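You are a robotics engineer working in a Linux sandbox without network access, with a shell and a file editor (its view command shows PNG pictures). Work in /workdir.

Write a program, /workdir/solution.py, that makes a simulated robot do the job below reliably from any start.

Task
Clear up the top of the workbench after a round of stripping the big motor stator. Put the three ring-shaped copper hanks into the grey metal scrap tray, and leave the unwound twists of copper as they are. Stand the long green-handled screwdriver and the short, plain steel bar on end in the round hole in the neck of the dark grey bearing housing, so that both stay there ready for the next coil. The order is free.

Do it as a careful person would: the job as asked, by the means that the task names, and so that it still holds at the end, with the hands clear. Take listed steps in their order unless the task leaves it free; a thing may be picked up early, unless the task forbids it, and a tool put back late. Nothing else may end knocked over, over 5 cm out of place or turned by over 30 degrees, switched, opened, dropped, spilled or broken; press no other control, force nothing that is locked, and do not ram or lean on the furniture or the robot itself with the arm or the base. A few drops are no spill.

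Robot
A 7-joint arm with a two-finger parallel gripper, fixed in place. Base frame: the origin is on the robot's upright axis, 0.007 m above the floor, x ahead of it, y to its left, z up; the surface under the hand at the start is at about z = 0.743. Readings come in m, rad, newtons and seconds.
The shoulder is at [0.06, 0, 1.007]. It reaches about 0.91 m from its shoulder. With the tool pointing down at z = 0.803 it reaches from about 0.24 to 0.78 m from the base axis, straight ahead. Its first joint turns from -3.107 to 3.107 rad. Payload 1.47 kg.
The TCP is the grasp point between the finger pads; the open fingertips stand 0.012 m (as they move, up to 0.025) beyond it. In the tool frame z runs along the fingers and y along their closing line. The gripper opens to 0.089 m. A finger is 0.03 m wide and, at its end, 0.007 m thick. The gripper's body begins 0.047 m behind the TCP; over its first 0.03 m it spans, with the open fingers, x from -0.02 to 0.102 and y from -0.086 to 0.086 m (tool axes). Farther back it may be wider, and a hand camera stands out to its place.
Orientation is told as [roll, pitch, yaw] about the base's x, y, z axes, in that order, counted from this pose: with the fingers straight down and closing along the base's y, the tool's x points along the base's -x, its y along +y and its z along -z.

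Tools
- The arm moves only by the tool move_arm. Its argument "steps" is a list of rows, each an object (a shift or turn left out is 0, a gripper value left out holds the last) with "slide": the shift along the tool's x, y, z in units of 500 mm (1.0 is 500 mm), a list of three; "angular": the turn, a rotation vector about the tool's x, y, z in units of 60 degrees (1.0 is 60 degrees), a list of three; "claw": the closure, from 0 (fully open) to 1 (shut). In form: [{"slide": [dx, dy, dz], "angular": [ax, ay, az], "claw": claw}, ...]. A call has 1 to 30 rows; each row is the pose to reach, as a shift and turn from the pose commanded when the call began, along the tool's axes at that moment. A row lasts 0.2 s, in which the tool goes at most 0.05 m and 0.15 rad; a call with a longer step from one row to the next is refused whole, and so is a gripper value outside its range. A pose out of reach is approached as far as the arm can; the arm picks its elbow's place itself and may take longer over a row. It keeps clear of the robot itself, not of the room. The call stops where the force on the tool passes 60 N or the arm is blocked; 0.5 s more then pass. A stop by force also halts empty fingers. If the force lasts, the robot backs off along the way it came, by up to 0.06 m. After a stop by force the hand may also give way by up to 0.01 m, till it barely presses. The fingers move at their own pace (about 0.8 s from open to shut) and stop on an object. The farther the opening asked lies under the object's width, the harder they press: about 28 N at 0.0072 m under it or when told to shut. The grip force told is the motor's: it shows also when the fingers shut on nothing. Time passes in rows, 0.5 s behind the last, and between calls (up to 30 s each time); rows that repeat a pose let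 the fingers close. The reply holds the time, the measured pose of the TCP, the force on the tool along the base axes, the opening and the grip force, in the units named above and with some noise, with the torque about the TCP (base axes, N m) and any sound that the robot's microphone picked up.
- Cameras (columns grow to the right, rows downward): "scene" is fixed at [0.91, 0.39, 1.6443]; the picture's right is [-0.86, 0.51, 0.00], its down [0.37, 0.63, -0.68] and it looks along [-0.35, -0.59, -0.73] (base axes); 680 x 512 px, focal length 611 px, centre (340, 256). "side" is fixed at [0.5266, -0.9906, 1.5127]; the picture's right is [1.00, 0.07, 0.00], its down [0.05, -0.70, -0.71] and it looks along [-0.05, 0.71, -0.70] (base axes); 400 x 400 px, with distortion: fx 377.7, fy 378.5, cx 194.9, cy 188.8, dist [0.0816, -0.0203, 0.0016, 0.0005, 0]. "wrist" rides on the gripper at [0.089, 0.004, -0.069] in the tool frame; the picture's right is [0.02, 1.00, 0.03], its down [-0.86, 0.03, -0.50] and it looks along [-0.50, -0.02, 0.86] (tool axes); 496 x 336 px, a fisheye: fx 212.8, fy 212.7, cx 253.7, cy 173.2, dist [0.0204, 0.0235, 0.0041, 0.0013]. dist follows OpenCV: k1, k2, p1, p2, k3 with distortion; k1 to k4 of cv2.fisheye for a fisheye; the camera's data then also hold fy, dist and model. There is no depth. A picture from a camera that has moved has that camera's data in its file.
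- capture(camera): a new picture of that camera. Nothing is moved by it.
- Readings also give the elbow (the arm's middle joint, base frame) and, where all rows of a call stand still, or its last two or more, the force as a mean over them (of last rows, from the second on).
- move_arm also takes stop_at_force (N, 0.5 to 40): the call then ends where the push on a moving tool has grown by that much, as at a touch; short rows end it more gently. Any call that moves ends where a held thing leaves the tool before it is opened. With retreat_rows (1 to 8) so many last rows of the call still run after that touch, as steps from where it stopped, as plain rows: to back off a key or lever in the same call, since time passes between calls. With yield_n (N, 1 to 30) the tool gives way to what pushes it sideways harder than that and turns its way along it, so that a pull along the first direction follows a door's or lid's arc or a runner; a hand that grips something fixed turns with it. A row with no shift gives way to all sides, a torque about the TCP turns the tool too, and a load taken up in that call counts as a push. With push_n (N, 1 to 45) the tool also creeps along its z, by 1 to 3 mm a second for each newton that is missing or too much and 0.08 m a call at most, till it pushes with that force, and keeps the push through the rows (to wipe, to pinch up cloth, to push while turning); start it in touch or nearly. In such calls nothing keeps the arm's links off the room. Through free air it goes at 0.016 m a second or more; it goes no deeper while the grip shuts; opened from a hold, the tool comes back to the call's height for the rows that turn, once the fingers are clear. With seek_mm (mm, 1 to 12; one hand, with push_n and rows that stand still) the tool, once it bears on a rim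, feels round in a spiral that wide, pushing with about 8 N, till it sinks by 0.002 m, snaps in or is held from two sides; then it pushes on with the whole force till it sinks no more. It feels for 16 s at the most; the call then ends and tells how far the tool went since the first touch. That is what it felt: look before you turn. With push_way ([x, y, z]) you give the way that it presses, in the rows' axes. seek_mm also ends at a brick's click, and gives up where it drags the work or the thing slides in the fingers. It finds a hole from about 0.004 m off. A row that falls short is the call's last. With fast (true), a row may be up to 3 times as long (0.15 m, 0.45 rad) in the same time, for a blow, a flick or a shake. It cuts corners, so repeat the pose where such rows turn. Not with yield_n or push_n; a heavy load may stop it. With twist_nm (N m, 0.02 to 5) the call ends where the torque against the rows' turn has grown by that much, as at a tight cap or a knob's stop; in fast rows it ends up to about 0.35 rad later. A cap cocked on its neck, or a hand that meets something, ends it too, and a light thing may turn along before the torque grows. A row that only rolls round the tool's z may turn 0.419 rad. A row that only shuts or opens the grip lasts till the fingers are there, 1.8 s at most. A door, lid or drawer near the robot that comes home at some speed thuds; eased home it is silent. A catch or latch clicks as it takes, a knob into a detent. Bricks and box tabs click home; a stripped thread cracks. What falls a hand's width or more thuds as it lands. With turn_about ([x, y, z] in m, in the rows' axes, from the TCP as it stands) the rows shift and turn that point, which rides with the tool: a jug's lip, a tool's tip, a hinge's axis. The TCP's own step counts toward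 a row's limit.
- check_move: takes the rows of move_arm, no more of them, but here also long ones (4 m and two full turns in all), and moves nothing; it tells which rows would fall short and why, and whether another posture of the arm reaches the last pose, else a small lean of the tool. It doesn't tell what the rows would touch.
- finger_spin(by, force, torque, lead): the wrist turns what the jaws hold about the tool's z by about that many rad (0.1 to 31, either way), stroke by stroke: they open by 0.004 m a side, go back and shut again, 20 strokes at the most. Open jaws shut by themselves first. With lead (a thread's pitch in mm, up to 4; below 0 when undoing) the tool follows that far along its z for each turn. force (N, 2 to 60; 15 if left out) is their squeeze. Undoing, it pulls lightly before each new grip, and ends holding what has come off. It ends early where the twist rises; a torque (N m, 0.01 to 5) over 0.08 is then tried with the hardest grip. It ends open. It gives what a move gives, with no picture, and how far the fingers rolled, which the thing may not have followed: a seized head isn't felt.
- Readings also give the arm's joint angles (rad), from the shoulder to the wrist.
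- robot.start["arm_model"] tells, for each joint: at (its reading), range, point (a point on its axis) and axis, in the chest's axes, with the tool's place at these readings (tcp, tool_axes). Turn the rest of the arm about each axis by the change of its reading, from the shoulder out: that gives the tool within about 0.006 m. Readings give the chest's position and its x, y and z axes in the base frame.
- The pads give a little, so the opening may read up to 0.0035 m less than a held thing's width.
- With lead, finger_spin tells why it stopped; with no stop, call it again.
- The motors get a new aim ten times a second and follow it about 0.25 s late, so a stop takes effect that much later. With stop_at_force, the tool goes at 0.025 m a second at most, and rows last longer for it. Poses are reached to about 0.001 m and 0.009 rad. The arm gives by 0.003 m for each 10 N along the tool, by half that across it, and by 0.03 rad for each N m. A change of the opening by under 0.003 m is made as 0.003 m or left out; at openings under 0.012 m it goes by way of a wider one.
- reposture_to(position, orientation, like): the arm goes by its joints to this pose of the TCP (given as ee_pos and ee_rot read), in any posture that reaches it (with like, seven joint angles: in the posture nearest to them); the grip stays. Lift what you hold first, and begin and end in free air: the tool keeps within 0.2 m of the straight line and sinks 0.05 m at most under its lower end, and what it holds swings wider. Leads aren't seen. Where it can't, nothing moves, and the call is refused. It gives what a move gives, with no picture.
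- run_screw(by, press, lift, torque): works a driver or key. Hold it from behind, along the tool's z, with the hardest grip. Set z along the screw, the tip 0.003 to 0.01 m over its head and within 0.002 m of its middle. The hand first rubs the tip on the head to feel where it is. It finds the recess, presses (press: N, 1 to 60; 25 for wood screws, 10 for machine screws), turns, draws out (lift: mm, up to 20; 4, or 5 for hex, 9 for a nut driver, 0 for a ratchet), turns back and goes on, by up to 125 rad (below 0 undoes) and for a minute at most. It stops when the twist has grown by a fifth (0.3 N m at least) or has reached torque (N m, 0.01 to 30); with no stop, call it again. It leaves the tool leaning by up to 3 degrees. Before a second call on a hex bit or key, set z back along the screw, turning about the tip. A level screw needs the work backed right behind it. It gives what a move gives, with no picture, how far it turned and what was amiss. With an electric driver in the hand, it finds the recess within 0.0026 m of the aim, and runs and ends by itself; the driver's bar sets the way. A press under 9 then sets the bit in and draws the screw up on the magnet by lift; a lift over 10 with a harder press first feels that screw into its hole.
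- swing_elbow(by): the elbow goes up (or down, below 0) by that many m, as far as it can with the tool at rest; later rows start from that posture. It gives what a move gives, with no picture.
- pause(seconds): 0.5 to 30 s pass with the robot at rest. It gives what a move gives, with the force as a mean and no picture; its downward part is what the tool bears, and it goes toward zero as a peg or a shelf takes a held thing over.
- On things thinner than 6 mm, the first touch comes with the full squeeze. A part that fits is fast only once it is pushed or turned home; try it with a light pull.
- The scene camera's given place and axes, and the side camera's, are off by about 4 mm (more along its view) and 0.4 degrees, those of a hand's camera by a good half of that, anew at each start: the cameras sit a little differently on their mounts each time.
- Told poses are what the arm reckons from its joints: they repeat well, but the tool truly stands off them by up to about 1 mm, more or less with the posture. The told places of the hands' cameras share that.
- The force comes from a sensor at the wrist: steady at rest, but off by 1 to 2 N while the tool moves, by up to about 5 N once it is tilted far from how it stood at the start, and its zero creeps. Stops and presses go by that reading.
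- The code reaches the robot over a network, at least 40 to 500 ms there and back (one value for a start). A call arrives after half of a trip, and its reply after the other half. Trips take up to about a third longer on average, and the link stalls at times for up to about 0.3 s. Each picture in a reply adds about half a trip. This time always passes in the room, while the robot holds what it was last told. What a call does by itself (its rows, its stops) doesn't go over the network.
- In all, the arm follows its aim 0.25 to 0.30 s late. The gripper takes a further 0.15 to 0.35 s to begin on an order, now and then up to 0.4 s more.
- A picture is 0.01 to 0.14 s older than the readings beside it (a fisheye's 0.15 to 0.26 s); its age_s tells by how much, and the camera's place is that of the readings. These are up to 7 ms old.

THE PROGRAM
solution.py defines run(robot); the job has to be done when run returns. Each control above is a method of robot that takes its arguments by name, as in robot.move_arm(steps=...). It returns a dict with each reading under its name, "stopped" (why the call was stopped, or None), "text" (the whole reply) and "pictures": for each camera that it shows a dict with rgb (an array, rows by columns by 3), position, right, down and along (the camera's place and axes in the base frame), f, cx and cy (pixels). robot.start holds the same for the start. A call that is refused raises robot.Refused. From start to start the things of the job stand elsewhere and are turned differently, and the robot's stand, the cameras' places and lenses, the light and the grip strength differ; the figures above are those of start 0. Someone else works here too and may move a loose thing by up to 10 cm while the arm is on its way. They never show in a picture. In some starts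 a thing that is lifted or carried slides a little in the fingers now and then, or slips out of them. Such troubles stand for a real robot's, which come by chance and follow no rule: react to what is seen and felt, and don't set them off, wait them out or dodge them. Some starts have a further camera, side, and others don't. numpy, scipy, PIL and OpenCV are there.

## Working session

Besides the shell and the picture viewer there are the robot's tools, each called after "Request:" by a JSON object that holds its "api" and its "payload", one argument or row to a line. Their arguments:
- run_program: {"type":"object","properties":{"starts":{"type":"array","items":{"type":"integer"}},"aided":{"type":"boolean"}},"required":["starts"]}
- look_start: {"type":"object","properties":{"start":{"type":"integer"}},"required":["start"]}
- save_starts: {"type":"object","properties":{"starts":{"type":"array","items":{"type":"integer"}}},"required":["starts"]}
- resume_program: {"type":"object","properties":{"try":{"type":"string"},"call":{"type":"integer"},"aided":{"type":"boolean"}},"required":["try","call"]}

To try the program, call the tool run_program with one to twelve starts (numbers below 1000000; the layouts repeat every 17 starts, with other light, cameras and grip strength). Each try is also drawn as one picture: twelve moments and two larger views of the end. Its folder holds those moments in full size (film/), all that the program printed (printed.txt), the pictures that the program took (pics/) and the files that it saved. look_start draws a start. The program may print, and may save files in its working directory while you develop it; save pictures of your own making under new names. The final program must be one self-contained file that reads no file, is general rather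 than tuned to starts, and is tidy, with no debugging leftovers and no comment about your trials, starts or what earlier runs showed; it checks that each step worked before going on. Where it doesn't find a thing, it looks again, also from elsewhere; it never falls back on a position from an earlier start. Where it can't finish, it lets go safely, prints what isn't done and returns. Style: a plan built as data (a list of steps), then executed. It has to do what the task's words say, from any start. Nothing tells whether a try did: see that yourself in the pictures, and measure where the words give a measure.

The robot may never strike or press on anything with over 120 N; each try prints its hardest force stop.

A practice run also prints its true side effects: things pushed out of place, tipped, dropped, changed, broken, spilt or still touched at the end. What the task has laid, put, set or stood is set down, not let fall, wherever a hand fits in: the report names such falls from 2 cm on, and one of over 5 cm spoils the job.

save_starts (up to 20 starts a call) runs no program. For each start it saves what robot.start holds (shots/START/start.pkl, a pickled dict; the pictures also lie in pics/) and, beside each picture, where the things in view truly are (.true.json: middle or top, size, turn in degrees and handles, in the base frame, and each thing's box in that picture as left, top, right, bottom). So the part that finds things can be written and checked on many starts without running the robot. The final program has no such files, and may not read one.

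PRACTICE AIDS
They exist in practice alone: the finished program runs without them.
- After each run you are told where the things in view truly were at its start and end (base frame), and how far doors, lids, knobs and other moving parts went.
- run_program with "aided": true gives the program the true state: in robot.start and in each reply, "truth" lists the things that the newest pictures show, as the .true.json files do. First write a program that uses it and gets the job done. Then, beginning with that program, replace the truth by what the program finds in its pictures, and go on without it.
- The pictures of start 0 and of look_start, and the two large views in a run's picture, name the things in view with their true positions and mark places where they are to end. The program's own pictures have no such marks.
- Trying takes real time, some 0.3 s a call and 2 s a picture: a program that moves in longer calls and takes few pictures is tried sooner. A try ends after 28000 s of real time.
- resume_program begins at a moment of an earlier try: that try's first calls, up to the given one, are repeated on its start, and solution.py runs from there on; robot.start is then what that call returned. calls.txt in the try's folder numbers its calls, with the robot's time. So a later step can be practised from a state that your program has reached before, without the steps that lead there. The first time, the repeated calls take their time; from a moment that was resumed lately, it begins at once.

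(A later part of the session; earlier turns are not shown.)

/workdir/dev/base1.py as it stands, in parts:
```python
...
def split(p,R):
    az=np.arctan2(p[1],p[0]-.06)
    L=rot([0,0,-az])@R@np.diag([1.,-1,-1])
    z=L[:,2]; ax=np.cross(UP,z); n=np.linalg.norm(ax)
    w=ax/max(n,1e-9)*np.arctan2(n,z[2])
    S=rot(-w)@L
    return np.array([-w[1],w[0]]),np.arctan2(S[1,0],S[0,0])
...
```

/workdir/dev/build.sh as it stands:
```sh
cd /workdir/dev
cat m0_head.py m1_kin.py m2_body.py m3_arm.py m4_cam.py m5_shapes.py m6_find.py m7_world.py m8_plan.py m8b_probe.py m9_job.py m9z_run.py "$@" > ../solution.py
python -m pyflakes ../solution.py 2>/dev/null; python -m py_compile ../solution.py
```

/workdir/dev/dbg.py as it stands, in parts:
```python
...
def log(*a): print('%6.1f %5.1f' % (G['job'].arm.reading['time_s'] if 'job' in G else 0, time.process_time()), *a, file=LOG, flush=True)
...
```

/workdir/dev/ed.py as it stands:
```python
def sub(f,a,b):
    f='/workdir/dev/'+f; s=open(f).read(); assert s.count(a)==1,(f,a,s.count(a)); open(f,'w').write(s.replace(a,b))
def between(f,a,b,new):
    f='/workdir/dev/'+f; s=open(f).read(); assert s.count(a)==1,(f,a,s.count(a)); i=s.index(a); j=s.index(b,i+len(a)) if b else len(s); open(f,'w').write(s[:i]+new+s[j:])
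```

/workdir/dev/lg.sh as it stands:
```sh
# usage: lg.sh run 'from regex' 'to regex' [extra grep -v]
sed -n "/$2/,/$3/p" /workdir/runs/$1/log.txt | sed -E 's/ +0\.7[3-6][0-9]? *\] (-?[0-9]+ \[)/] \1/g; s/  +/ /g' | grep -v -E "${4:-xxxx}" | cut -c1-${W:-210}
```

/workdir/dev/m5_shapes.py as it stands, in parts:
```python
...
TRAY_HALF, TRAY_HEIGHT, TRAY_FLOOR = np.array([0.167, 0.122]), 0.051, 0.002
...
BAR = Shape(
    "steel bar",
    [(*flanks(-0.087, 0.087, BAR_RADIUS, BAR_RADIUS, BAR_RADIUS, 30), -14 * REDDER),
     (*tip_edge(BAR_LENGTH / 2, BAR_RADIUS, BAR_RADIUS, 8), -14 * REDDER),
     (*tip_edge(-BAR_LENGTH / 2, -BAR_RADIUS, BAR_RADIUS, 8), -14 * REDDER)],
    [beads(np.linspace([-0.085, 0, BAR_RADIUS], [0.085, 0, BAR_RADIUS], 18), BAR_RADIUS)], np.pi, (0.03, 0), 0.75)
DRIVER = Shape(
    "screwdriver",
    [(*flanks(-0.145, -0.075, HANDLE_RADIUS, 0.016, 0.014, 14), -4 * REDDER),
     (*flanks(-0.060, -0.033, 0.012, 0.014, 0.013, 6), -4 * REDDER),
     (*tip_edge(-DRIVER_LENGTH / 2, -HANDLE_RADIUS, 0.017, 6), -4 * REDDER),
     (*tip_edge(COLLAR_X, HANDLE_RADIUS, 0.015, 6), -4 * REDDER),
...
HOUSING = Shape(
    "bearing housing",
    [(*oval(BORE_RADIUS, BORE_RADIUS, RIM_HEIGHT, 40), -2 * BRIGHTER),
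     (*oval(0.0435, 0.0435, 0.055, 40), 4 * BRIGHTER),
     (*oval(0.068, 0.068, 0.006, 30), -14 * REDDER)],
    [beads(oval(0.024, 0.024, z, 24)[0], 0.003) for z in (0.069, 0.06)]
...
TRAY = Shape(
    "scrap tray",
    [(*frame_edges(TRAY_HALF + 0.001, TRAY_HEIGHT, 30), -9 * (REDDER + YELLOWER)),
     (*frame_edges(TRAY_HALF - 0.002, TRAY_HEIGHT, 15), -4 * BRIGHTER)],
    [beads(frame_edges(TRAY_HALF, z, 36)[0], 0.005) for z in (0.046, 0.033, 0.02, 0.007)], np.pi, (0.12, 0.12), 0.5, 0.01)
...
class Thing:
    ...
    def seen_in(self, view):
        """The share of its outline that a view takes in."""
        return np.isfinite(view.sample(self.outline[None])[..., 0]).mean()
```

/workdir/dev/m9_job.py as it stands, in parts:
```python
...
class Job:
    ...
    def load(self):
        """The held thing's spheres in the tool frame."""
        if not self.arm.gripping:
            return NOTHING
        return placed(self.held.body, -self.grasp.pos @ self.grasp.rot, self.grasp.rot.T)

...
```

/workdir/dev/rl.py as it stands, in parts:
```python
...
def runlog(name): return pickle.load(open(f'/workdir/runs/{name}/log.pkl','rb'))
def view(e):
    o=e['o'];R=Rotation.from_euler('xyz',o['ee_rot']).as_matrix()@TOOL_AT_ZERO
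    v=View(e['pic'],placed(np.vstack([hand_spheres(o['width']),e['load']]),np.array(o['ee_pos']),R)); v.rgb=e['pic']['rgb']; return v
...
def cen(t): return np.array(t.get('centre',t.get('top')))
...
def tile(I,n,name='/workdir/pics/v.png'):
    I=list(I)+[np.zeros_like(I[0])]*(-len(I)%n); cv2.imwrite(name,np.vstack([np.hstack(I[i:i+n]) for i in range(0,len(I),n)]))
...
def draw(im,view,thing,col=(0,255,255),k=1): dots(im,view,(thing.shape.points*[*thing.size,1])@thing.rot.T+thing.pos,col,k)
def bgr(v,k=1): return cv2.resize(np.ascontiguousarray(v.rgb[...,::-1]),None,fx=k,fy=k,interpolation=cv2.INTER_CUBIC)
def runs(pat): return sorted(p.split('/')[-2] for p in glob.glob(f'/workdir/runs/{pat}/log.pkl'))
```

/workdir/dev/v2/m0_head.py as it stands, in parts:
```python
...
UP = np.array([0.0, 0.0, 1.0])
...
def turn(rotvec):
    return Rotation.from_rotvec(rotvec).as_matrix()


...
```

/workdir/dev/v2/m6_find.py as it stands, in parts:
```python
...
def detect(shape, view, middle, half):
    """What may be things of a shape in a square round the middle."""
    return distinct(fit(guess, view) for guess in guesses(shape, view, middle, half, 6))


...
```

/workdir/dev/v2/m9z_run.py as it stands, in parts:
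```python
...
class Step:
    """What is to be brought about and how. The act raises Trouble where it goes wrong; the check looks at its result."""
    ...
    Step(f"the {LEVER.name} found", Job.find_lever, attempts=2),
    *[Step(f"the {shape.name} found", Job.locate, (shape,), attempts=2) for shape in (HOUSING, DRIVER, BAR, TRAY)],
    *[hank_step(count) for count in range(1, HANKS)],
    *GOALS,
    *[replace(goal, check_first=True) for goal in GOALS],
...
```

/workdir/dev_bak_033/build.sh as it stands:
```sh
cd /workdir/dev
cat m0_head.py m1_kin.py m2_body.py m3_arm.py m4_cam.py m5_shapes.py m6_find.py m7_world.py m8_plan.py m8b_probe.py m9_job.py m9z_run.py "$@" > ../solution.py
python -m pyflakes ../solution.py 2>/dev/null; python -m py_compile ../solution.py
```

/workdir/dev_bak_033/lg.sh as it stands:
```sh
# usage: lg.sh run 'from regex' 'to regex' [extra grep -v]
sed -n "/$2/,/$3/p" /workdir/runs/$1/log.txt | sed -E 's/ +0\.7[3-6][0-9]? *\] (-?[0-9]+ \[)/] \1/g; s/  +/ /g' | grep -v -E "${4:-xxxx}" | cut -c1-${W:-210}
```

Request:
{"api": "run_program", "payload": {
  "starts": [1023,951377,1002],
  "aided": true
}}

```text
start 1023: the program ran to its end; ended at 411 s after 191 calls; force stops 0; side effects: none; picture: runs/062_start1023/film.png
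truly, at the start (base frame, m): tied copper hank middle [0.609, 0.384, 0.755], turned -176.0 degrees; copper scrap tray top [0.598, 0.646, 0.747], turned -86.0 degrees; tied copper hank middle [0.585, 0.251, 0.755], turned -89.0 degrees; tied copper hank middle [0.718, 0.211, 0.755], turned -95.0 degrees; flat screwdriver middle [0.747, 0.071, 0.756], turned 70.0 degrees; bearing housing bore top [0.618, 0.085, 0.76], turned -84.0 degrees; steel bar middle [0.747, 0.3, 0.75], turned -8.0 degrees
truly, at the end (base frame, m): tied copper hank middle [0.625, 0.548, 0.758], turned 7.0 degrees; copper scrap tray top [0.598, 0.646, 0.747], turned -86.0 degrees; tied copper hank middle [0.547, 0.624, 0.758], turned 61.0 degrees; tied copper hank middle [0.522, 0.642, 0.774], turned 63.0 degrees; flat screwdriver middle [0.628, 0.037, 0.896], turned 104.0 degrees; bearing housing bore top [0.619, 0.085, 0.76], turned -84.0 degrees; steel bar middle [0.632, 0.093, 0.851], turned -63.0 degrees; bearing housing middle [0.619, 0.085, 0.781], turned -84.0 degrees; half drawn copper coil middle [0.9, 0.254, 0.78]; pulled copper coil middle [0.782, 0.41, 0.753]; 21 mm shim ring middle [0.774, -0.004, 0.746], turned -118.0 degrees; press lever middle [0.629, -0.174, 0.924], turned to -0.0 degrees (shut 0.0, open 100.0); burnt copper coil middle [0.963, 0.504, 0.968]; rubber sealing ring middle [0.743, -0.082, 0.747], turned -87.0 degrees; burnt copper coil middle [1.042, 0.401, 0.991]; motor stator middle [1.022, 0.428, 0.953], turned -57.0 degrees
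truly, parts that move: press lever turns from 0 (shut) to 100 (open) degrees: -0 at the start, -0 to -0 on the way, -0 at the end; press ram slides from 0 (shut) to 38 (open) mm: -0 at the start, -0 to -0 on the way, -0 at the end
All done.
t=411 pics=33 cpu=17 top=0.7450

start 951377: the program ran to its end; ended at 448 s after 193 calls; force stops 0; side effects: none; picture: runs/062_start951377/film.png
truly, at the start (base frame, m): tied copper hank middle [0.198, 0.637, 0.769], turned -144.0 degrees; copper scrap tray top [0.036, 0.822, 0.76], turned -42.0 degrees; tied copper hank middle [0.288, 0.499, 0.769], turned -49.0 degrees; tied copper hank middle [0.403, 0.555, 0.769], turned -33.0 degrees; flat screwdriver middle [0.526, 0.489, 0.769], turned 115.0 degrees; bearing housing bore top [0.434, 0.397, 0.773], turned -53.0 degrees; steel bar middle [0.36, 0.651, 0.763], turned 36.0 degrees; press lever middle [0.605, 0.228, 0.937], turned to -0.0 degrees (shut 0.0, open 100.0); bearing housing middle [0.434, 0.397, 0.794], turned -53.0 degrees; press ram middle [0.665, 0.15, 0.859], slid to -0.0 (shut 0.0, open 0.038); bolt and nut middle [0.627, 0.264, 0.765], turned -79.0 degrees; bolt and nut middle [0.641, 0.318, 0.765], turned -64.0 degrees; rubber sealing ring middle [0.623, 0.375, 0.759], turned -42.0 degrees; bolt and nut middle [0.673, 0.335, 0.766], turned -59.0 degrees; marker pen middle [0.702, 0.306, 0.765], turned -127.0 degrees; hex nut middle [0.659, 0.458, 0.762], turned -31.0 degrees
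truly, at the end (base frame, m): tied copper hank middle [-0.025, 0.802, 0.772], turned -84.0 degrees; copper scrap tray top [0.038, 0.819, 0.76], turned -42.0 degrees; tied copper hank middle [0.065, 0.714, 0.772], turned 127.0 degrees; tied copper hank middle [0.139, 0.795, 0.772], turned -42.0 degrees; flat screwdriver middle [0.466, 0.361, 0.909], turned 134.0 degrees; steel bar middle [0.442, 0.41, 0.864], turned 37.0 degrees; bearing housing middle [0.434, 0.397, 0.794], turned -53.0 degrees; half drawn copper coil middle [0.502, 0.724, 0.793]; pulled copper coil middle [0.309, 0.754, 0.766]; press lever middle [0.605, 0.228, 0.937], turned to -0.0 degrees (shut 0.0, open 100.0); burnt copper coil middle [0.425, 0.941, 1.017]; burnt copper coil middle [0.373, 0.948, 0.98]; 21 mm shim ring middle [0.656, 0.479, 0.759], turned 15.0 degrees; rubber sealing ring middle [0.623, 0.375, 0.759], turned -42.0 degrees; hex nut middle [0.659, 0.458, 0.762], turned -31.0 degrees; burnt copper coil middle [0.501, 0.928, 1.004]
truly, parts that move: press lever turns from 0 (shut) to 100 (open) degrees: -0 at the start, -0 to -0 on the way, -0 at the end; press ram slides from 0 (shut) to 38 (open) mm: -0 at the start, -0 to -0 on the way, -0 at the end
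All done.
t=448 pics=33 cpu=17 top=0.7581

start 1002: the program ran to its end; ended at 393 s after 182 calls; force stops 0; side effects: none; picture: runs/062_start1002/film.png
truly, at the start (base frame, m): tied copper hank middle [0.588, -0.149, 0.761], turned -41.0 degrees; copper scrap tray top [0.771, 0.012, 0.753], turned -131.0 degrees; tied copper hank middle [0.469, -0.252, 0.761], turned -125.0 degrees; tied copper hank middle [0.521, -0.356, 0.761], turned -130.0 degrees; flat screwdriver middle [0.461, -0.481, 0.762], turned 25.0 degrees; bearing housing bore top [0.358, -0.398, 0.766], turned -118.0 degrees; steel bar middle [0.606, -0.315, 0.756], turned -53.0 degrees
truly, at the end (base frame, m): tied copper hank middle [0.7, 0.0, 0.764], turned -10.0 degrees; copper scrap tray top [0.771, 0.012, 0.753], turned -131.0 degrees; tied copper hank middle [0.778, 0.081, 0.764], turned -41.0 degrees; tied copper hank middle [0.724, -0.102, 0.764], turned -43.0 degrees; flat screwdriver middle [0.315, -0.422, 0.902], turned 31.0 degrees; steel bar middle [0.37, -0.406, 0.857], turned 50.0 degrees; bearing housing middle [0.357, -0.399, 0.787], turned -119.0 degrees; pulled copper coil middle [0.709, -0.262, 0.759]; half drawn copper coil middle [0.683, -0.455, 0.786]; 21 mm shim ring middle [0.408, -0.561, 0.752], turned -104.0 degrees; press lever middle [0.189, -0.569, 0.93], turned to -0.0 degrees (shut 0.0, open 100.0)
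truly, parts that move: press lever turns from 0 (shut) to 100 (open) degrees: -0 at the start, -0 to -0 on the way, -0 at the end; press ram slides from 0 (shut) to 38 (open) mm: -0 at the start, -0 to -0 on the way, -0 at the end
All done.
t=393 pics=33 cpu=17 top=0.7506
```

```bash
cd /workdir/dev; sh lg.sh 062_start951377 'STEP 1 of' 'STEP the screwdriver st' 'sightings|PICTURE|confirm' | head -80
```

```text
 65.4 8.8 ==== STEP 1 of 3 hanks in the tray
 69.1 8.9 travel [0.332 0.461 0.912] z [-0.214 0.307 -0.927] q [ 0.915 0.201 0.003 2.011 0.485 0.869 -1.724] dq 0.62
 70.3 9.4 next_hank [] -> <hank [0.29 0.499] 132 [1.057 1.051] 0.87>
 73.4 10.0 open_to 0.054 0.0536 [-0.2, 0.3, -0.1] 
 79.8 10.0 travel [0.261 0.474 0.841] z [ 0. 0. -1.] q [1.17 0.308 0. 2.031 0. 0.802 2.014] dq 0.14
 87.3 10.0 lower [0.0600 0.0060 3 [0. 0. 1.]] -> -0.0010
 90.0 10.1 open_to 0 0.0196 [-0.4, -0.4, 3.8] 
 92.3 10.1 take [<hank [0.29 0.499] 132 [1.057 1.051] 0.87> .] -> None
 107.7 10.2 travel [0.092 0.738 0.877] z [ 0.002 0.199 -0.98 ] q [ 1.526 0.927 0. 0.971 0.008 1.044 -0.878] dq 0.64
 110.5 10.2 lower [0.0768 0 4] -> 0.0450
 120.7 10.2 lower [0.0786 0 4] -> 0.0020
 122.5 10.2 open_to 0.054 0.054 [-0.2, 0.3, 0.0] 
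 127.3 10.3 travel [0.036 0.739 1.077] z [-0.014 0.442 -0.897] q [ 1.604 0.628 -0. 1.017 -0.001 1.038 -0.589] dq 0.65
 128.6 10.7 ==== END True
 128.6 10.7 ==== STEP 2 of 3 hanks in the tray
 133.7 10.7 raise_elbow [] -> None
 133.7 10.7 travel [0.248 0.611 0.912] z [-0.276 0.253 -0.927] q [ 1.162 0.528 0.003 1.542 0.436 0.986 -1.616] dq 0.33
 134.9 11.0 next_hank [] -> <hank [0.2 0.638] 36 [1.013 1.059] 0.91>
 137.1 11.5 open_to 0.054 0.054 [0.1, 0.4, -0.4] 
 141.8 11.5 travel [0.22 0.605 0.844] z [ 0.161 0.116 -0.98 ] q [ 1.349 0.551 -0.001 1.695 -0.192 0.754 0.852] dq 0.23
 149.4 11.6 lower [0.0600 0.0060 3 [0. 0. 1.]] -> -0.0012
 152.1 11.6 open_to 0 0.0208 [0.6, 1.0, 2.7] 
 154.4 11.6 take [<hank [0.2 0.638] 36 [1.013 1.059] 0.91> .] -> None
 166.6 11.9 travel [0.034 0.792 0.877] z [-0.075 0.38 -0.922] q [ 1.588 1.032 0.001 0.864 0.09 0.855 -0.339] dq 0.20
 170.9 11.9 lower [0.0771 0 4] -> 0.0157
 179.4 11.9 lower [0.0805 0 4] -> 0.0164
 189.0 11.9 lower [0.0799 0 4] -> 0.0052
 190.8 11.9 open_to 0.054 0.0544 [-0.5, 0.3, -0.2] 
 195.9 11.9 travel [0.036 0.739 1.077] z [-0.014 0.442 -0.897] q [ 1.604 0.628 -0. 1.017 -0.001 1.038 -0.589] dq 0.26
 197.1 12.3 ==== END True
 197.1 12.3 ==== STEP 3 of 3 hanks in the tray
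 201.7 12.3 travel [0.444 0.511 0.912] z [-0.173 0.332 -0.927] q [ 0.816 0.527 0.003 1.543 0.436 0.985 -1.617] dq 0.26
 202.9 13.0 next_hank [] -> <hank [0.405 0.555] 148 [1.029 1.05 ] 0.89>
 205.6 13.5 open_to 0.054 0.0544 [0.0, 0.3, -0.5] 
 211.5 13.5 travel [0.387 0.522 0.842] z [-0.085 0.052 -0.995] q [0.979 0.618 0.001 1.543 0.119 0.987 1.465] dq 0.29
 219.1 13.6 lower [0.0600 0.0060 3 [0. 0. 1.]] -> -0.0011
 222.1 13.6 open_to 0 0.0204 [0.2, 0.7, 2.6] 
 224.5 13.6 take [<hank [0.405 0.555] 148 [1.029 1.05 ] 0.89> .] -> None
 239.9 13.7 travel [0.102 0.746 0.867] z [-0.057 0.263 -0.963] q [1.496 0.909 0.001 1.058 0.096 0.915 2.18 ] dq 0.22
 243.7 13.7 lower [0.0745 0 4] -> 0.0212
 250.7 13.8 lower [0.0765 0 4] -> 0.0237
 258.0 13.8 lower [0.0765 0 4] -> 0.0171
 259.7 13.8 open_to 0.054 0.0536 [0.4, 1.1, 1.9] 
 266.1 13.8 travel [0.014 0.713 1.067] z [ 0.269 0.441 -0.856] q [ 1.731 0.53 -0.002 1.21 -0.406 1.01 1.01 ] dq 0.17
 267.3 14.2 ==== END True
 267.3 14.2 ==== STEP the screwdriver standing in the housing
```

View /workdir/runs/062_start1023/film.png

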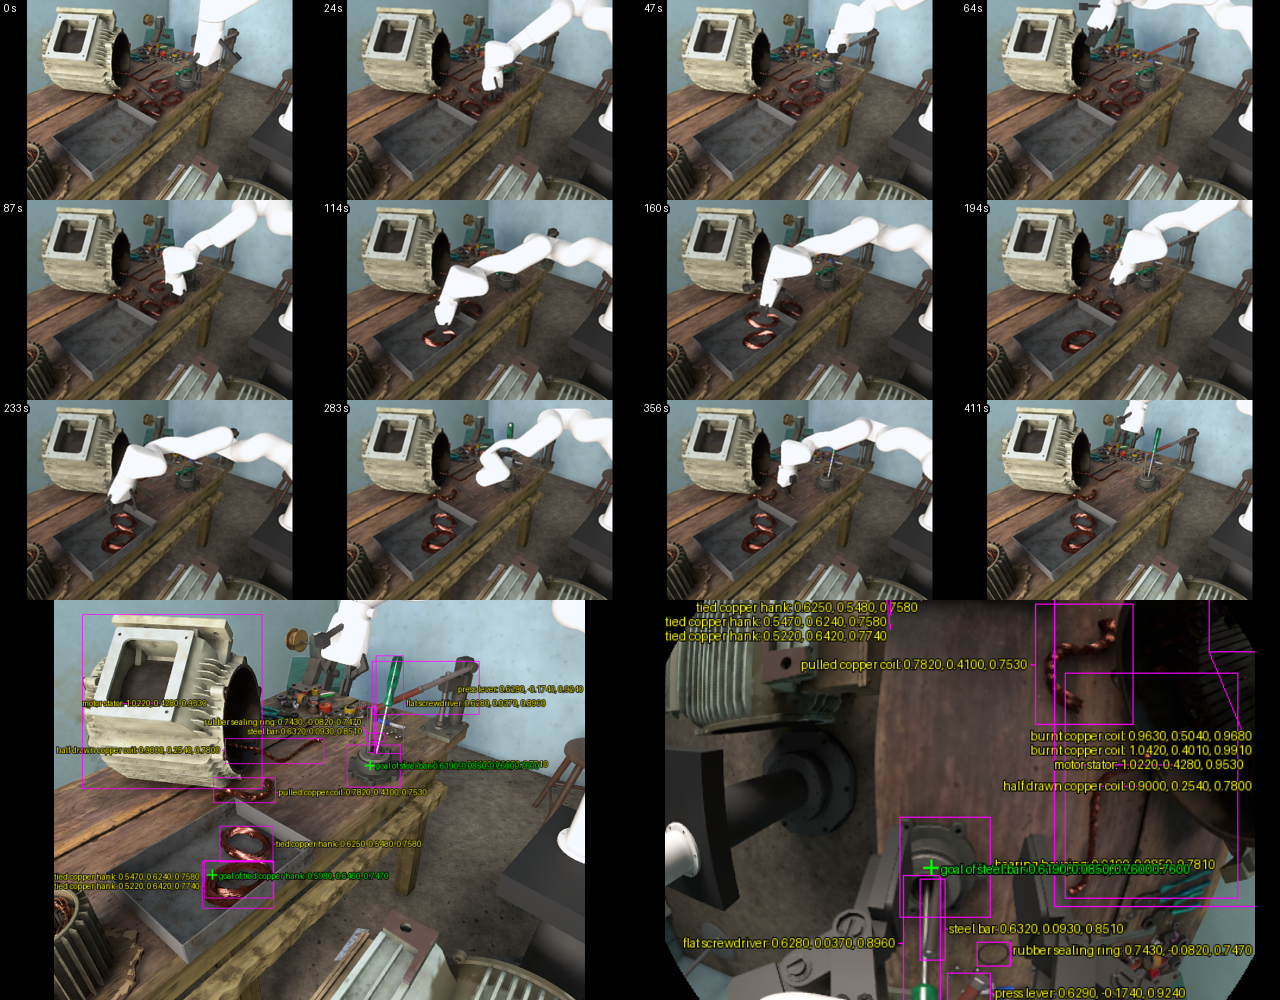

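```bash
cd /workdir/dev; grep -n "scrap tray" ../runs/062_start951377/log.txt | grep confirm | cut -c1-230; cat rl.py; cat > q.py <<'EOF'
from rl import *
L=runlog(runs('062_start951377')[0])
for i,e in enumerate(L):
    for t in e['truth'] or []:
        if 'tray' in t['name'] or ('hank' in t['name'] and 8<i<22): print(i,e['step'],t['name'],t.get('centre') or t.get('top'),t['size'],t['yaw'],t.get('tilt'))
EOF
python q.py | head -60
```

```text
82:  65.4   8.8 confirm [<scrap tray [0.037 0.82  0.758] 138 [0.981 1.071] 0.42> . [[0.216 0.712 1.114]]] -> <scrap tray [0.044 0.814 0.758] 138 [1.044 1.026] 0.59>
106: 128.6  10.6 confirm [<scrap tray [0.044 0.814 0.758] 138 [1.044 1.026] 0.59> . [[-0.017  0.773  1.172]]] -> <scrap tray [0.038 0.821 0.758] 138 [0.975 1.026] 0.66>
130: 197.1  12.1 confirm [<scrap tray [0.044 0.814 0.758] 138 [1.044 1.026] 0.59> . [[-0.017  0.773  1.172]]] -> <scrap tray [0.038 0.82  0.758] 138 [0.975 1.026] 0.64>
156: 267.3  14.1 confirm [<scrap tray [0.044 0.814 0.758] 138 [1.044 1.026] 0.59> . [[0.046 0.741 1.172]]] -> <scrap tray [0.038 0.82  0.758] 138 [0.981 1.027] 0.71>
221: 433.0  16.9 confirm [<scrap tray [0.038 0.82  0.758] 138 [0.981 1.027] 0.71> . [[0.04  0.747 1.172]]] -> <scrap tray [0.038 0.82  0.758] 138 [0.98  1.028] 0.70>
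import pickle,glob,json,sys
for f in ['m0_head','m1_kin','m2_body','m3_arm','m4_cam','m5_shapes','m6_find','m7_world','m8_plan','m8b_probe','m9_job']: exec(compile(open(f'/workdir/dev/{f}.py').read(),f,'exec'))
np.set_printoptions(precision=3,suppress=True,linewidth=200)
NAMES={'hank':'tied copper hank','steel bar':'steel bar','screwdriver':'flat screwdriver','bearing housing':'bearing housing','scrap tray':'copper scrap tray','press lever':'press lever'}
def runlog(name): return pickle.load(open(f'/workdir/runs/{name}/log.pkl','rb'))
def view(e):
    o=e['o'];R=Rotation.from_euler('xyz',o['ee_rot']).as_matrix()@TOOL_AT_ZERO
    v=View(e['pic'],placed(np.vstack([hand_spheres(o['width']),e['load']]),np.array(o['ee_pos']),R)); v.rgb=e['pic']['rgb']; return v
def truths(e,name): return [t for t in e['truth'] if t['name']==name]
def cen(t): return np.array(t.get('centre',t.get('top')))
def rgbat(v,P): return cv2.remap(np.ascontiguousarray(v.rgb[...,::-1]),v.project(P).astype(np.float32),None,cv2.INTER_LINEAR)
def gray(x,lo,hi): return cv2.cvtColor((np.clip(np.nan_to_num((x-lo)/(hi-lo)),0,1)*255).astype(np.uint8),cv2.COLOR_GRAY2BGR)
def heat(x,lo,hi): return cv2.applyColorMap(gray(x,lo,hi),cv2.COLORMAP_TURBO)*np.isfinite(x)[...,None].astype(np.uint8)
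def tile(I,n,name='/workdir/pics/v.png'):
    I=list(I)+[np.zeros_like(I[0])]*(-len(I)%n); cv2.imwrite(name,np.vstack([np.hstack(I[i:i+n]) for i in range(0,len(I),n)]))
def dots(im,view,P,col=(0,255,255),k=1):
    for x,y in view.project(P): cv2.circle(im,(int(round((x+.5)*k-.5)),int(round((y+.5)*k-.5))),1 if k>1 else 0,col,-1)
def draw(im,view,thing,col=(0,255,255),k=1): dots(im,view,(thing.shape.points*[*thing.size,1])@thing.rot.T+thing.pos,col,k)
def bgr(v,k=1): return cv2.resize(np.ascontiguousarray(v.rgb[...,::-1]),None,fx=k,fy=k,interpolation=cv2.INTER_CUBIC)
def runs(pat): return sorted(p.split('/')[-2] for p in glob.glob(f'/workdir/runs/{pat}/log.pkl'))
0 the work found copper scrap tray [0.036, 0.822, 0.76] [0.315, 0.237] -42.0 None
1 the bench felt copper scrap tray [0.036, 0.822, 0.76] [0.315, 0.237] -42.0 None
2 the bench felt copper scrap tray [0.036, 0.822, 0.76] [0.315, 0.237] -42.0 None
2 the bench felt copper scrap tray [0.036, 0.822, 0.784] [0.329, 0.252, 0.053] -42.0 0
3 the bench felt copper scrap tray [0.036, 0.822, 0.76] [0.315, 0.237] -42.0 None
4 the press lever found copper scrap tray [0.036, 0.822, 0.76] [0.315, 0.237] -42.0 None
5 the press lever found copper scrap tray [0.036, 0.822, 0.76] [0.315, 0.237] -42.0 None
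6 the press lever found copper scrap tray [0.036, 0.822, 0.76] [0.315, 0.237] -42.0 None
7 the bearing housing found copper scrap tray [0.036, 0.822, 0.76] [0.315, 0.237] -42.0 None
8 the screwdriver found copper scrap tray [0.036, 0.822, 0.76] [0.315, 0.237] -42.0 None
9 the steel bar found tied copper hank [0.198, 0.637, 0.769] [0.142, 0.092, 0.024] -144.0 0
9 the steel bar found copper scrap tray [0.036, 0.822, 0.76] [0.315, 0.237] -42.0 None
9 the steel bar found tied copper hank [0.288, 0.499, 0.769] [0.142, 0.092, 0.024] -49.0 0
9 the steel bar found tied copper hank [0.403, 0.555, 0.769] [0.142, 0.092, 0.024] -33.0 0
10 the scrap tray found tied copper hank [0.198, 0.637, 0.769] [0.142, 0.092, 0.024] -144.0 0
10 the scrap tray found copper scrap tray [0.036, 0.822, 0.76] [0.315, 0.237] -42.0 None
10 the scrap tray found tied copper hank [0.288, 0.499, 0.769] [0.142, 0.092, 0.024] -49.0 0
10 the scrap tray found tied copper hank [0.403, 0.555, 0.769] [0.142, 0.092, 0.024] -33.0 0
11 the scrap tray found tied copper hank [0.198, 0.637, 0.769] [0.142, 0.092, 0.024] -144.0 0
11 the scrap tray found copper scrap tray [0.036, 0.822, 0.76] [0.315, 0.237] -42.0 None
11 the scrap tray found tied copper hank [0.288, 0.499, 0.769] [0.142, 0.092, 0.024] -49.0 0
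11 the scrap tray found tied copper hank [0.403, 0.555, 0.769] [0.142, 0.092, 0.024] -33.0 0
12 the scrap tray found tied copper hank [0.198, 0.637, 0.769] [0.142, 0.092, 0.024] -144.0 0
12 the scrap tray found copper scrap tray [0.036, 0.822, 0.76] [0.315, 0.237] -42.0 None
12 the scrap tray found tied copper hank [0.288, 0.499, 0.769] [0.142, 0.092, 0.024] -49.0 0
12 the scrap tray found tied copper hank [0.403, 0.555, 0.769] [0.142, 0.092, 0.024] -33.0 0
12 the scrap tray found copper scrap tray [0.036, 0.822, 0.784] [0.329, 0.252, 0.053] -42.0 0
13 1 of 3 hanks in the tray tied copper hank [0.198, 0.637, 0.769] [0.142, 0.092, 0.024] -144.0 0
13 1 of 3 hanks in the tray copper scrap tray [0.036, 0.822, 0.76] [0.315, 0.237] -42.0 None
13 1 of 3 hanks in the tray tied copper hank [0.288, 0.499, 0.769] [0.142, 0.092, 0.024] -49.0 0
13 1 of 3 hanks in the tray tied copper hank [0.403, 0.555, 0.769] [0.142, 0.092, 0.024] -33.0 0
14 1 of 3 hanks in the tray tied copper hank [0.198, 0.637, 0.769] [0.142, 0.092, 0.024] -144.0 0
14 1 of 3 hanks in the tray copper scrap tray [0.036, 0.822, 0.76] [0.315, 0.237] -42.0 None
14 1 of 3 hanks in the tray tied copper hank [0.288, 0.499, 0.769] [0.142, 0.092, 0.024] -49.0 0
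14 1 of 3 hanks in the tray tied copper hank [0.403, 0.555, 0.769] [0.142, 0.092, 0.024] -33.0 0
14 1 of 3 hanks in the tray copper scrap tray [0.036, 0.822, 0.784] [0.329, 0.252, 0.053] -42.0 0
15 1 of 3 hanks in the tray tied copper hank [0.198, 0.637, 0.769] [0.142, 0.092, 0.024] -144.0 0
15 1 of 3 hanks in the tray copper scrap tray [0.037, 0.82, 0.76] [0.315, 0.237] -42.0 None
15 1 of 3 hanks in the tray tied copper hank [0.068, 0.727, 0.772] [0.142, 0.092, 0.024] 132.0 0
15 1 of 3 hanks in the tray tied copper hank [0.403, 0.555, 0.769] [0.142, 0.092, 0.024] -33.0 0
15 1 of 3 hanks in the tray copper scrap tray [0.037, 0.82, 0.784] [0.329, 0.252, 0.053] -42.0 0
16 2 of 3 hanks in the tray tied copper hank [0.198, 0.637, 0.769] [0.142, 0.092, 0.024] -144.0 0
16 2 of 3 hanks in the tray copper scrap tray [0.037, 0.82, 0.76] [0.315, 0.237] -42.0 None
16 2 of 3 hanks in the tray tied copper hank [0.068, 0.727, 0.772] [0.142, 0.092, 0.024] 132.0 0
16 2 of 3 hanks in the tray tied copper hank [0.403, 0.555, 0.769] [0.142, 0.092, 0.024] -33.0 0
16 2 of 3 hanks in the tray copper scrap tray [0.037, 0.82, 0.784] [0.329, 0.252, 0.053] -42.0 0
17 2 of 3 hanks in the tray tied copper hank [0.198, 0.637, 0.769] [0.142, 0.092, 0.024] -144.0 0
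17 2 of 3 hanks in the tray copper scrap tray [0.037, 0.82, 0.76] [0.315, 0.237] -42.0 None
17 2 of 3 hanks in the tray tied copper hank [0.068, 0.727, 0.772] [0.142, 0.092, 0.024] 132.0 0
17 2 of 3 hanks in the tray tied copper hank [0.403, 0.555, 0.769] [0.142, 0.092, 0.024] -33.0 0
17 2 of 3 hanks in the tray copper scrap tray [0.037, 0.82, 0.784] [0.329, 0.252, 0.053] -42.0 0
18 2 of 3 hanks in the tray tied copper hank [-0.026, 0.803, 0.772] [0.142, 0.092, 0.024] -84.0 0
18 2 of 3 hanks in the tray copper scrap tray [0.037, 0.82, 0.76] [0.315, 0.237] -42.0 None
18 2 of 3 hanks in the tray tied copper hank [0.074, 0.724, 0.772] [0.142, 0.092, 0.024] 131.0 0
18 2 of 3 hanks in the tray tied copper hank [0.403, 0.555, 0.769] [0.142, 0.092, 0.024] -33.0 0
18 2 of 3 hanks in the tray copper scrap tray [0.037, 0.82, 0.784] [0.329, 0.252, 0.053] -42.0 0
19 3 of 3 hanks in the tray tied copper hank [-0.026, 0.803, 0.772] [0.142, 0.092, 0.024] -84.0 0
19 3 of 3 hanks in the tray copper scrap tray [0.037, 0.82, 0.76] [0.315, 0.237] -42.0 None
19 3 of 3 hanks in the tray tied copper hank [0.074, 0.724, 0.772] [0.142, 0.092, 0.024] 131.0 0
19 3 of 3 hanks in the tray tied copper hank [0.403, 0.555, 0.769] [0.142, 0.092, 0.024] -33.0 0
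```

```bash
cd /workdir/dev; cat > q.py <<'EOF'
from rl import *
L=runlog(runs('062_start951377')[0]); I=[]
for i in (12,15):
    e=L[i]; v=view(e); im=bgr(v,2)
    t=detect(TRAY,v,np.array([0.037,0.82,e['top']]),0.15)[0]; print(t.pos,t.size,t.score,t.seen_in(v)); draw(im,v,t,k=2); I.append(im)
tile(I,1,'/tmp/a.png')
EOF
python q.py
```

```text
[0.044 0.814 0.758] [1.044 1.026] 0.5913631196683563 0.8333333333333334
[0.038 0.821 0.758] [0.975 1.026] 0.6605722591063364 0.8944444444444445
```

View /tmp/a.png

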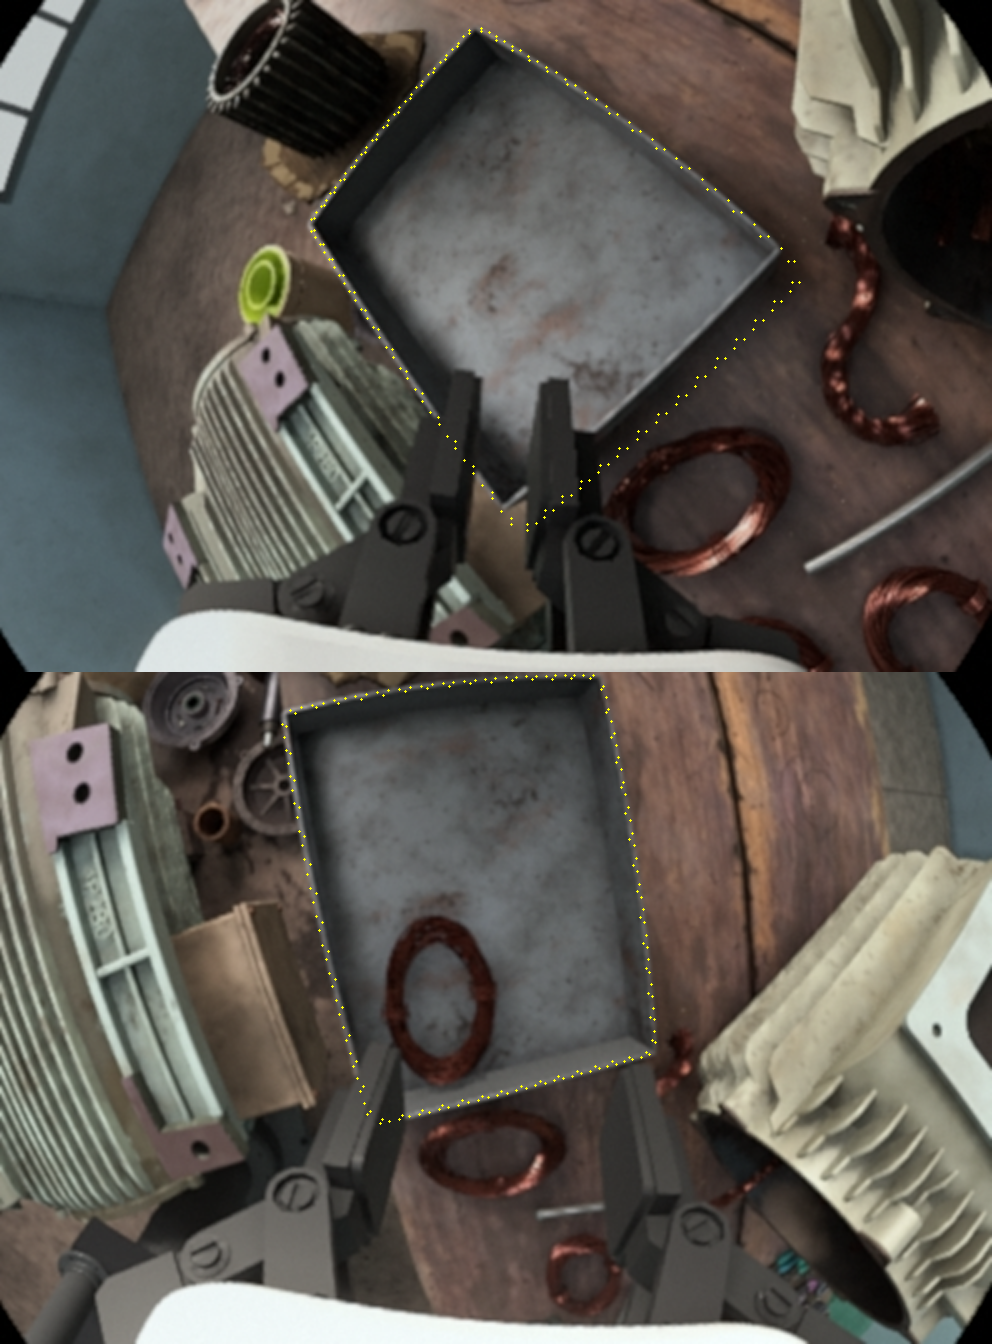

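```bash
cd /workdir/dev; cat > trays.py <<'EOF'
from rl import *
import re
D=[]
for r in runs('0[3-6]*'):
    L=runlog(r); txt=open(f'/workdir/runs/{r}/log.txt').read().split('\n'); last=None
    for l in txt:
        m=re.search(r'PICTURE (\d+)',l)
        if m: last=int(m.group(1))
        if 'confirm [<scrap tray' in l and '-> <scrap' in l:
            e=L[last]; T=[t for t in e['truth'] or [] if 'tray' in t['name'] and len(t['size'])==2]
            if T: D.append((r,last,dict(e,things=None),T[0]))
print(len(D)); pickle.dump(D,open('/tmp/trays.pkl','wb'))
EOF
python trays.py; cat > q.py <<'EOF'
from rl import *
from multiprocessing import Pool
D=pickle.load(open('/tmp/trays.pkl','rb'))
def f(d):
    r,i,e,T=d; v=view(e); c=cen(T); R=turn(np.radians(T['yaw'])*UP); half=np.array(T['size'])/2/0.95
    t=detect(TRAY,v,np.array([*c[:2],e['top']]),0.15)[0]
    h=TRAY_HALF*t.size; off=((t.pos-c)@R)[:2]
    err=np.r_[off+h-half,-off+h-half]; cam=((v.position-c)@R)[:2]; out=np.r_[cam-half,-cam-half]
    return r,i,e['step'],err,out,t.score,t.seen_in(v)
R=Pool(8).map(f,D); pickle.dump(R,open('/tmp/trayres.pkl','wb'))
E=np.array([x[3] for x in R]); O=np.array([x[4] for x in R])
for lo,hi in ((-1,-0.05),(-0.05,0),(0,0.03),(0.03,0.06),(0.06,1)):
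    m=(O>lo)&(O<=hi); print(lo,hi,m.sum(),np.percentile(E[m]*1000,[0,2,10,50,90,98,100]) if m.any() else '')
for x in R:
    if np.abs(x[3]).max()>0.011: print(x[0],x[1],x[2][:14],(x[3]*1000).round(),(x[4]*1000).round(),'%.2f %.2f'%x[5:])
EOF
OMP_NUM_THREADS=1 python q.py | head -70
```

```text
299
-1 -0.05 1139 [-67.34   -7.677  -3.56    0.556   4.323  11.776  17.011]
-0.05 0 25 [-4.604 -4.319 -3.678 -1.093  2.413  3.171  3.473]
0 0.03 23 [-8.563 -7.805 -6.139 -1.548 12.74  19.416 22.156]
0.03 0.06 7 [-6.077 -5.452 -2.953 17.278 24.095 26.84  27.526]
0.06 1 2 [-1.982 -1.803 -1.085  2.504  6.093  6.81   6.99 ]
031_start205 22 2 of 3 hanks i [-24.   4.  -1.   0.] [-186. -184. -152.  -57.] 0.74 0.97
031_start210 16 the scrap tray [ 3. 13. 13.  2.] [ -52. -271. -280.   21.] 0.78 1.00
031_start210 21 1 of 3 hanks i [11. 14. 15. 10.] [-126. -167. -206.  -83.] 0.84 0.98
031_start210 30 2 of 3 hanks i [ 9. 11. 17. 13.] [-100. -113. -232. -136.] 0.52 0.65
031_start210 42 2 of 3 hanks i [15. 11. 12. 13.] [-177. -127. -154. -122.] 0.68 0.81
031_start210 47 3 of 3 hanks i [12. 11. 15. 13.] [-164. -129. -168. -121.] 0.51 0.58
031_start210 56 3 of 3 hanks i [15. 12. 11. 12.] [-170. -128. -161. -122.] 0.69 0.86
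031_start210 65 3 of 3 hanks i [13. 11. 14. 13.] [-161. -126. -171. -123.] 0.69 0.86
031_start210 221 3 of 3 hanks i [13. 11. 14. 12.] [-163. -127. -168. -122.] 0.70 0.84
031_start210 226 3 of 3 hanks i [14. 13. 12. 11.] [-169. -129. -163. -120.] 0.69 0.85
031_start212 12 the scrap tray [14.  1. -4. -0.] [-107. -196. -243.  -46.] 0.63 1.00
032_start205 21 3 of 3 hanks i [-23.   2.  -0.   2.] [-186. -192. -152.  -49.] 0.82 1.00
032_start205 30 3 of 3 hanks i [-14.   2.  -0.   2.] [-118. -174. -220.  -67.] 0.77 0.96
032_start215 12 the scrap tray [15. -1.  1.  1.] [   3. -105. -335. -165.] 0.58 0.91
032_start219 27 3 of 3 hanks i [-67.   6.   1.   3.] [-107. -115. -263. -144.] 0.48 0.85
034_start234 25 3 of 3 hanks i [-23.  -2.   1.   4.] [-172. -129. -162. -119.] 0.71 0.91
038_start239 12 the scrap tray [22.  4.  5. -1.] [   1.  -86. -339. -155.] 0.60 0.90
038_start243 23 3 of 3 hanks i [ -2.   3. -17.  -1.] [-180. -200. -170.  -58.] 0.56 0.87
038_start244 13 the scrap tray [16. -1. -2.  3.] [   4.  -95. -335. -155.] 0.58 0.94
038_start245 15 1 of 3 hanks i [-19.  -2.  -3.   2.] [-162. -130. -163. -124.] 0.77 0.99
038_start245 26 3 of 3 hanks i [-19.  -2.  -4.   2.] [-158. -125. -167. -129.] 0.79 0.98
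038_start245 35 3 of 3 hanks i [-20.   0.  -3.  -1.] [-166. -130. -159. -124.] 0.77 0.95
038_start246 12 the scrap tray [22. -0.  2.  4.] [  36.  -89. -386. -153.] 0.62 1.00
039_start249 18 2 of 3 hanks i [-12.   1.  -4.   0.] [ -97. -125. -236. -144.] 0.70 0.97
039_start249 21 3 of 3 hanks i [-12.   1.  -3.  -0.] [ -97. -123. -235. -146.] 0.71 0.97
039_start249 30 3 of 3 hanks i [-16.   4.  -2.  -1.] [-122. -189. -211.  -80.] 0.68 0.88
039_start251 12 the scrap tray [17. -1. -3. -0.] [  32.  -98. -365. -149.] 0.61 0.87
062_start1002 12 the scrap tray [28.  3.  4.  1.] [  32. -108. -369. -146.] 0.62 1.00
062_start1023 21 3 of 3 hanks i [-14.   5.   0.   1.] [-119. -179. -223.  -82.] 0.70 0.87
062_start951377 12 the scrap tray [20.  0. -3.  0.] [  42.  -85. -373. -164.] 0.59 0.83
```

```bash
cd /workdir/dev; cat > e1.py <<'EOF'
from ed import *
sub('m9z_run.py','''for shape in (HOUSING, DRIVER, BAR, TRAY)],
''','''for shape in (HOUSING, DRIVER, BAR, TRAY)],
    Step(f"the {TRAY.name} measured from above", Job.locate, (TRAY,), attempts=2),
''')
EOF
python e1.py; sh build.sh dbg.py
```

```text
(no output)
```

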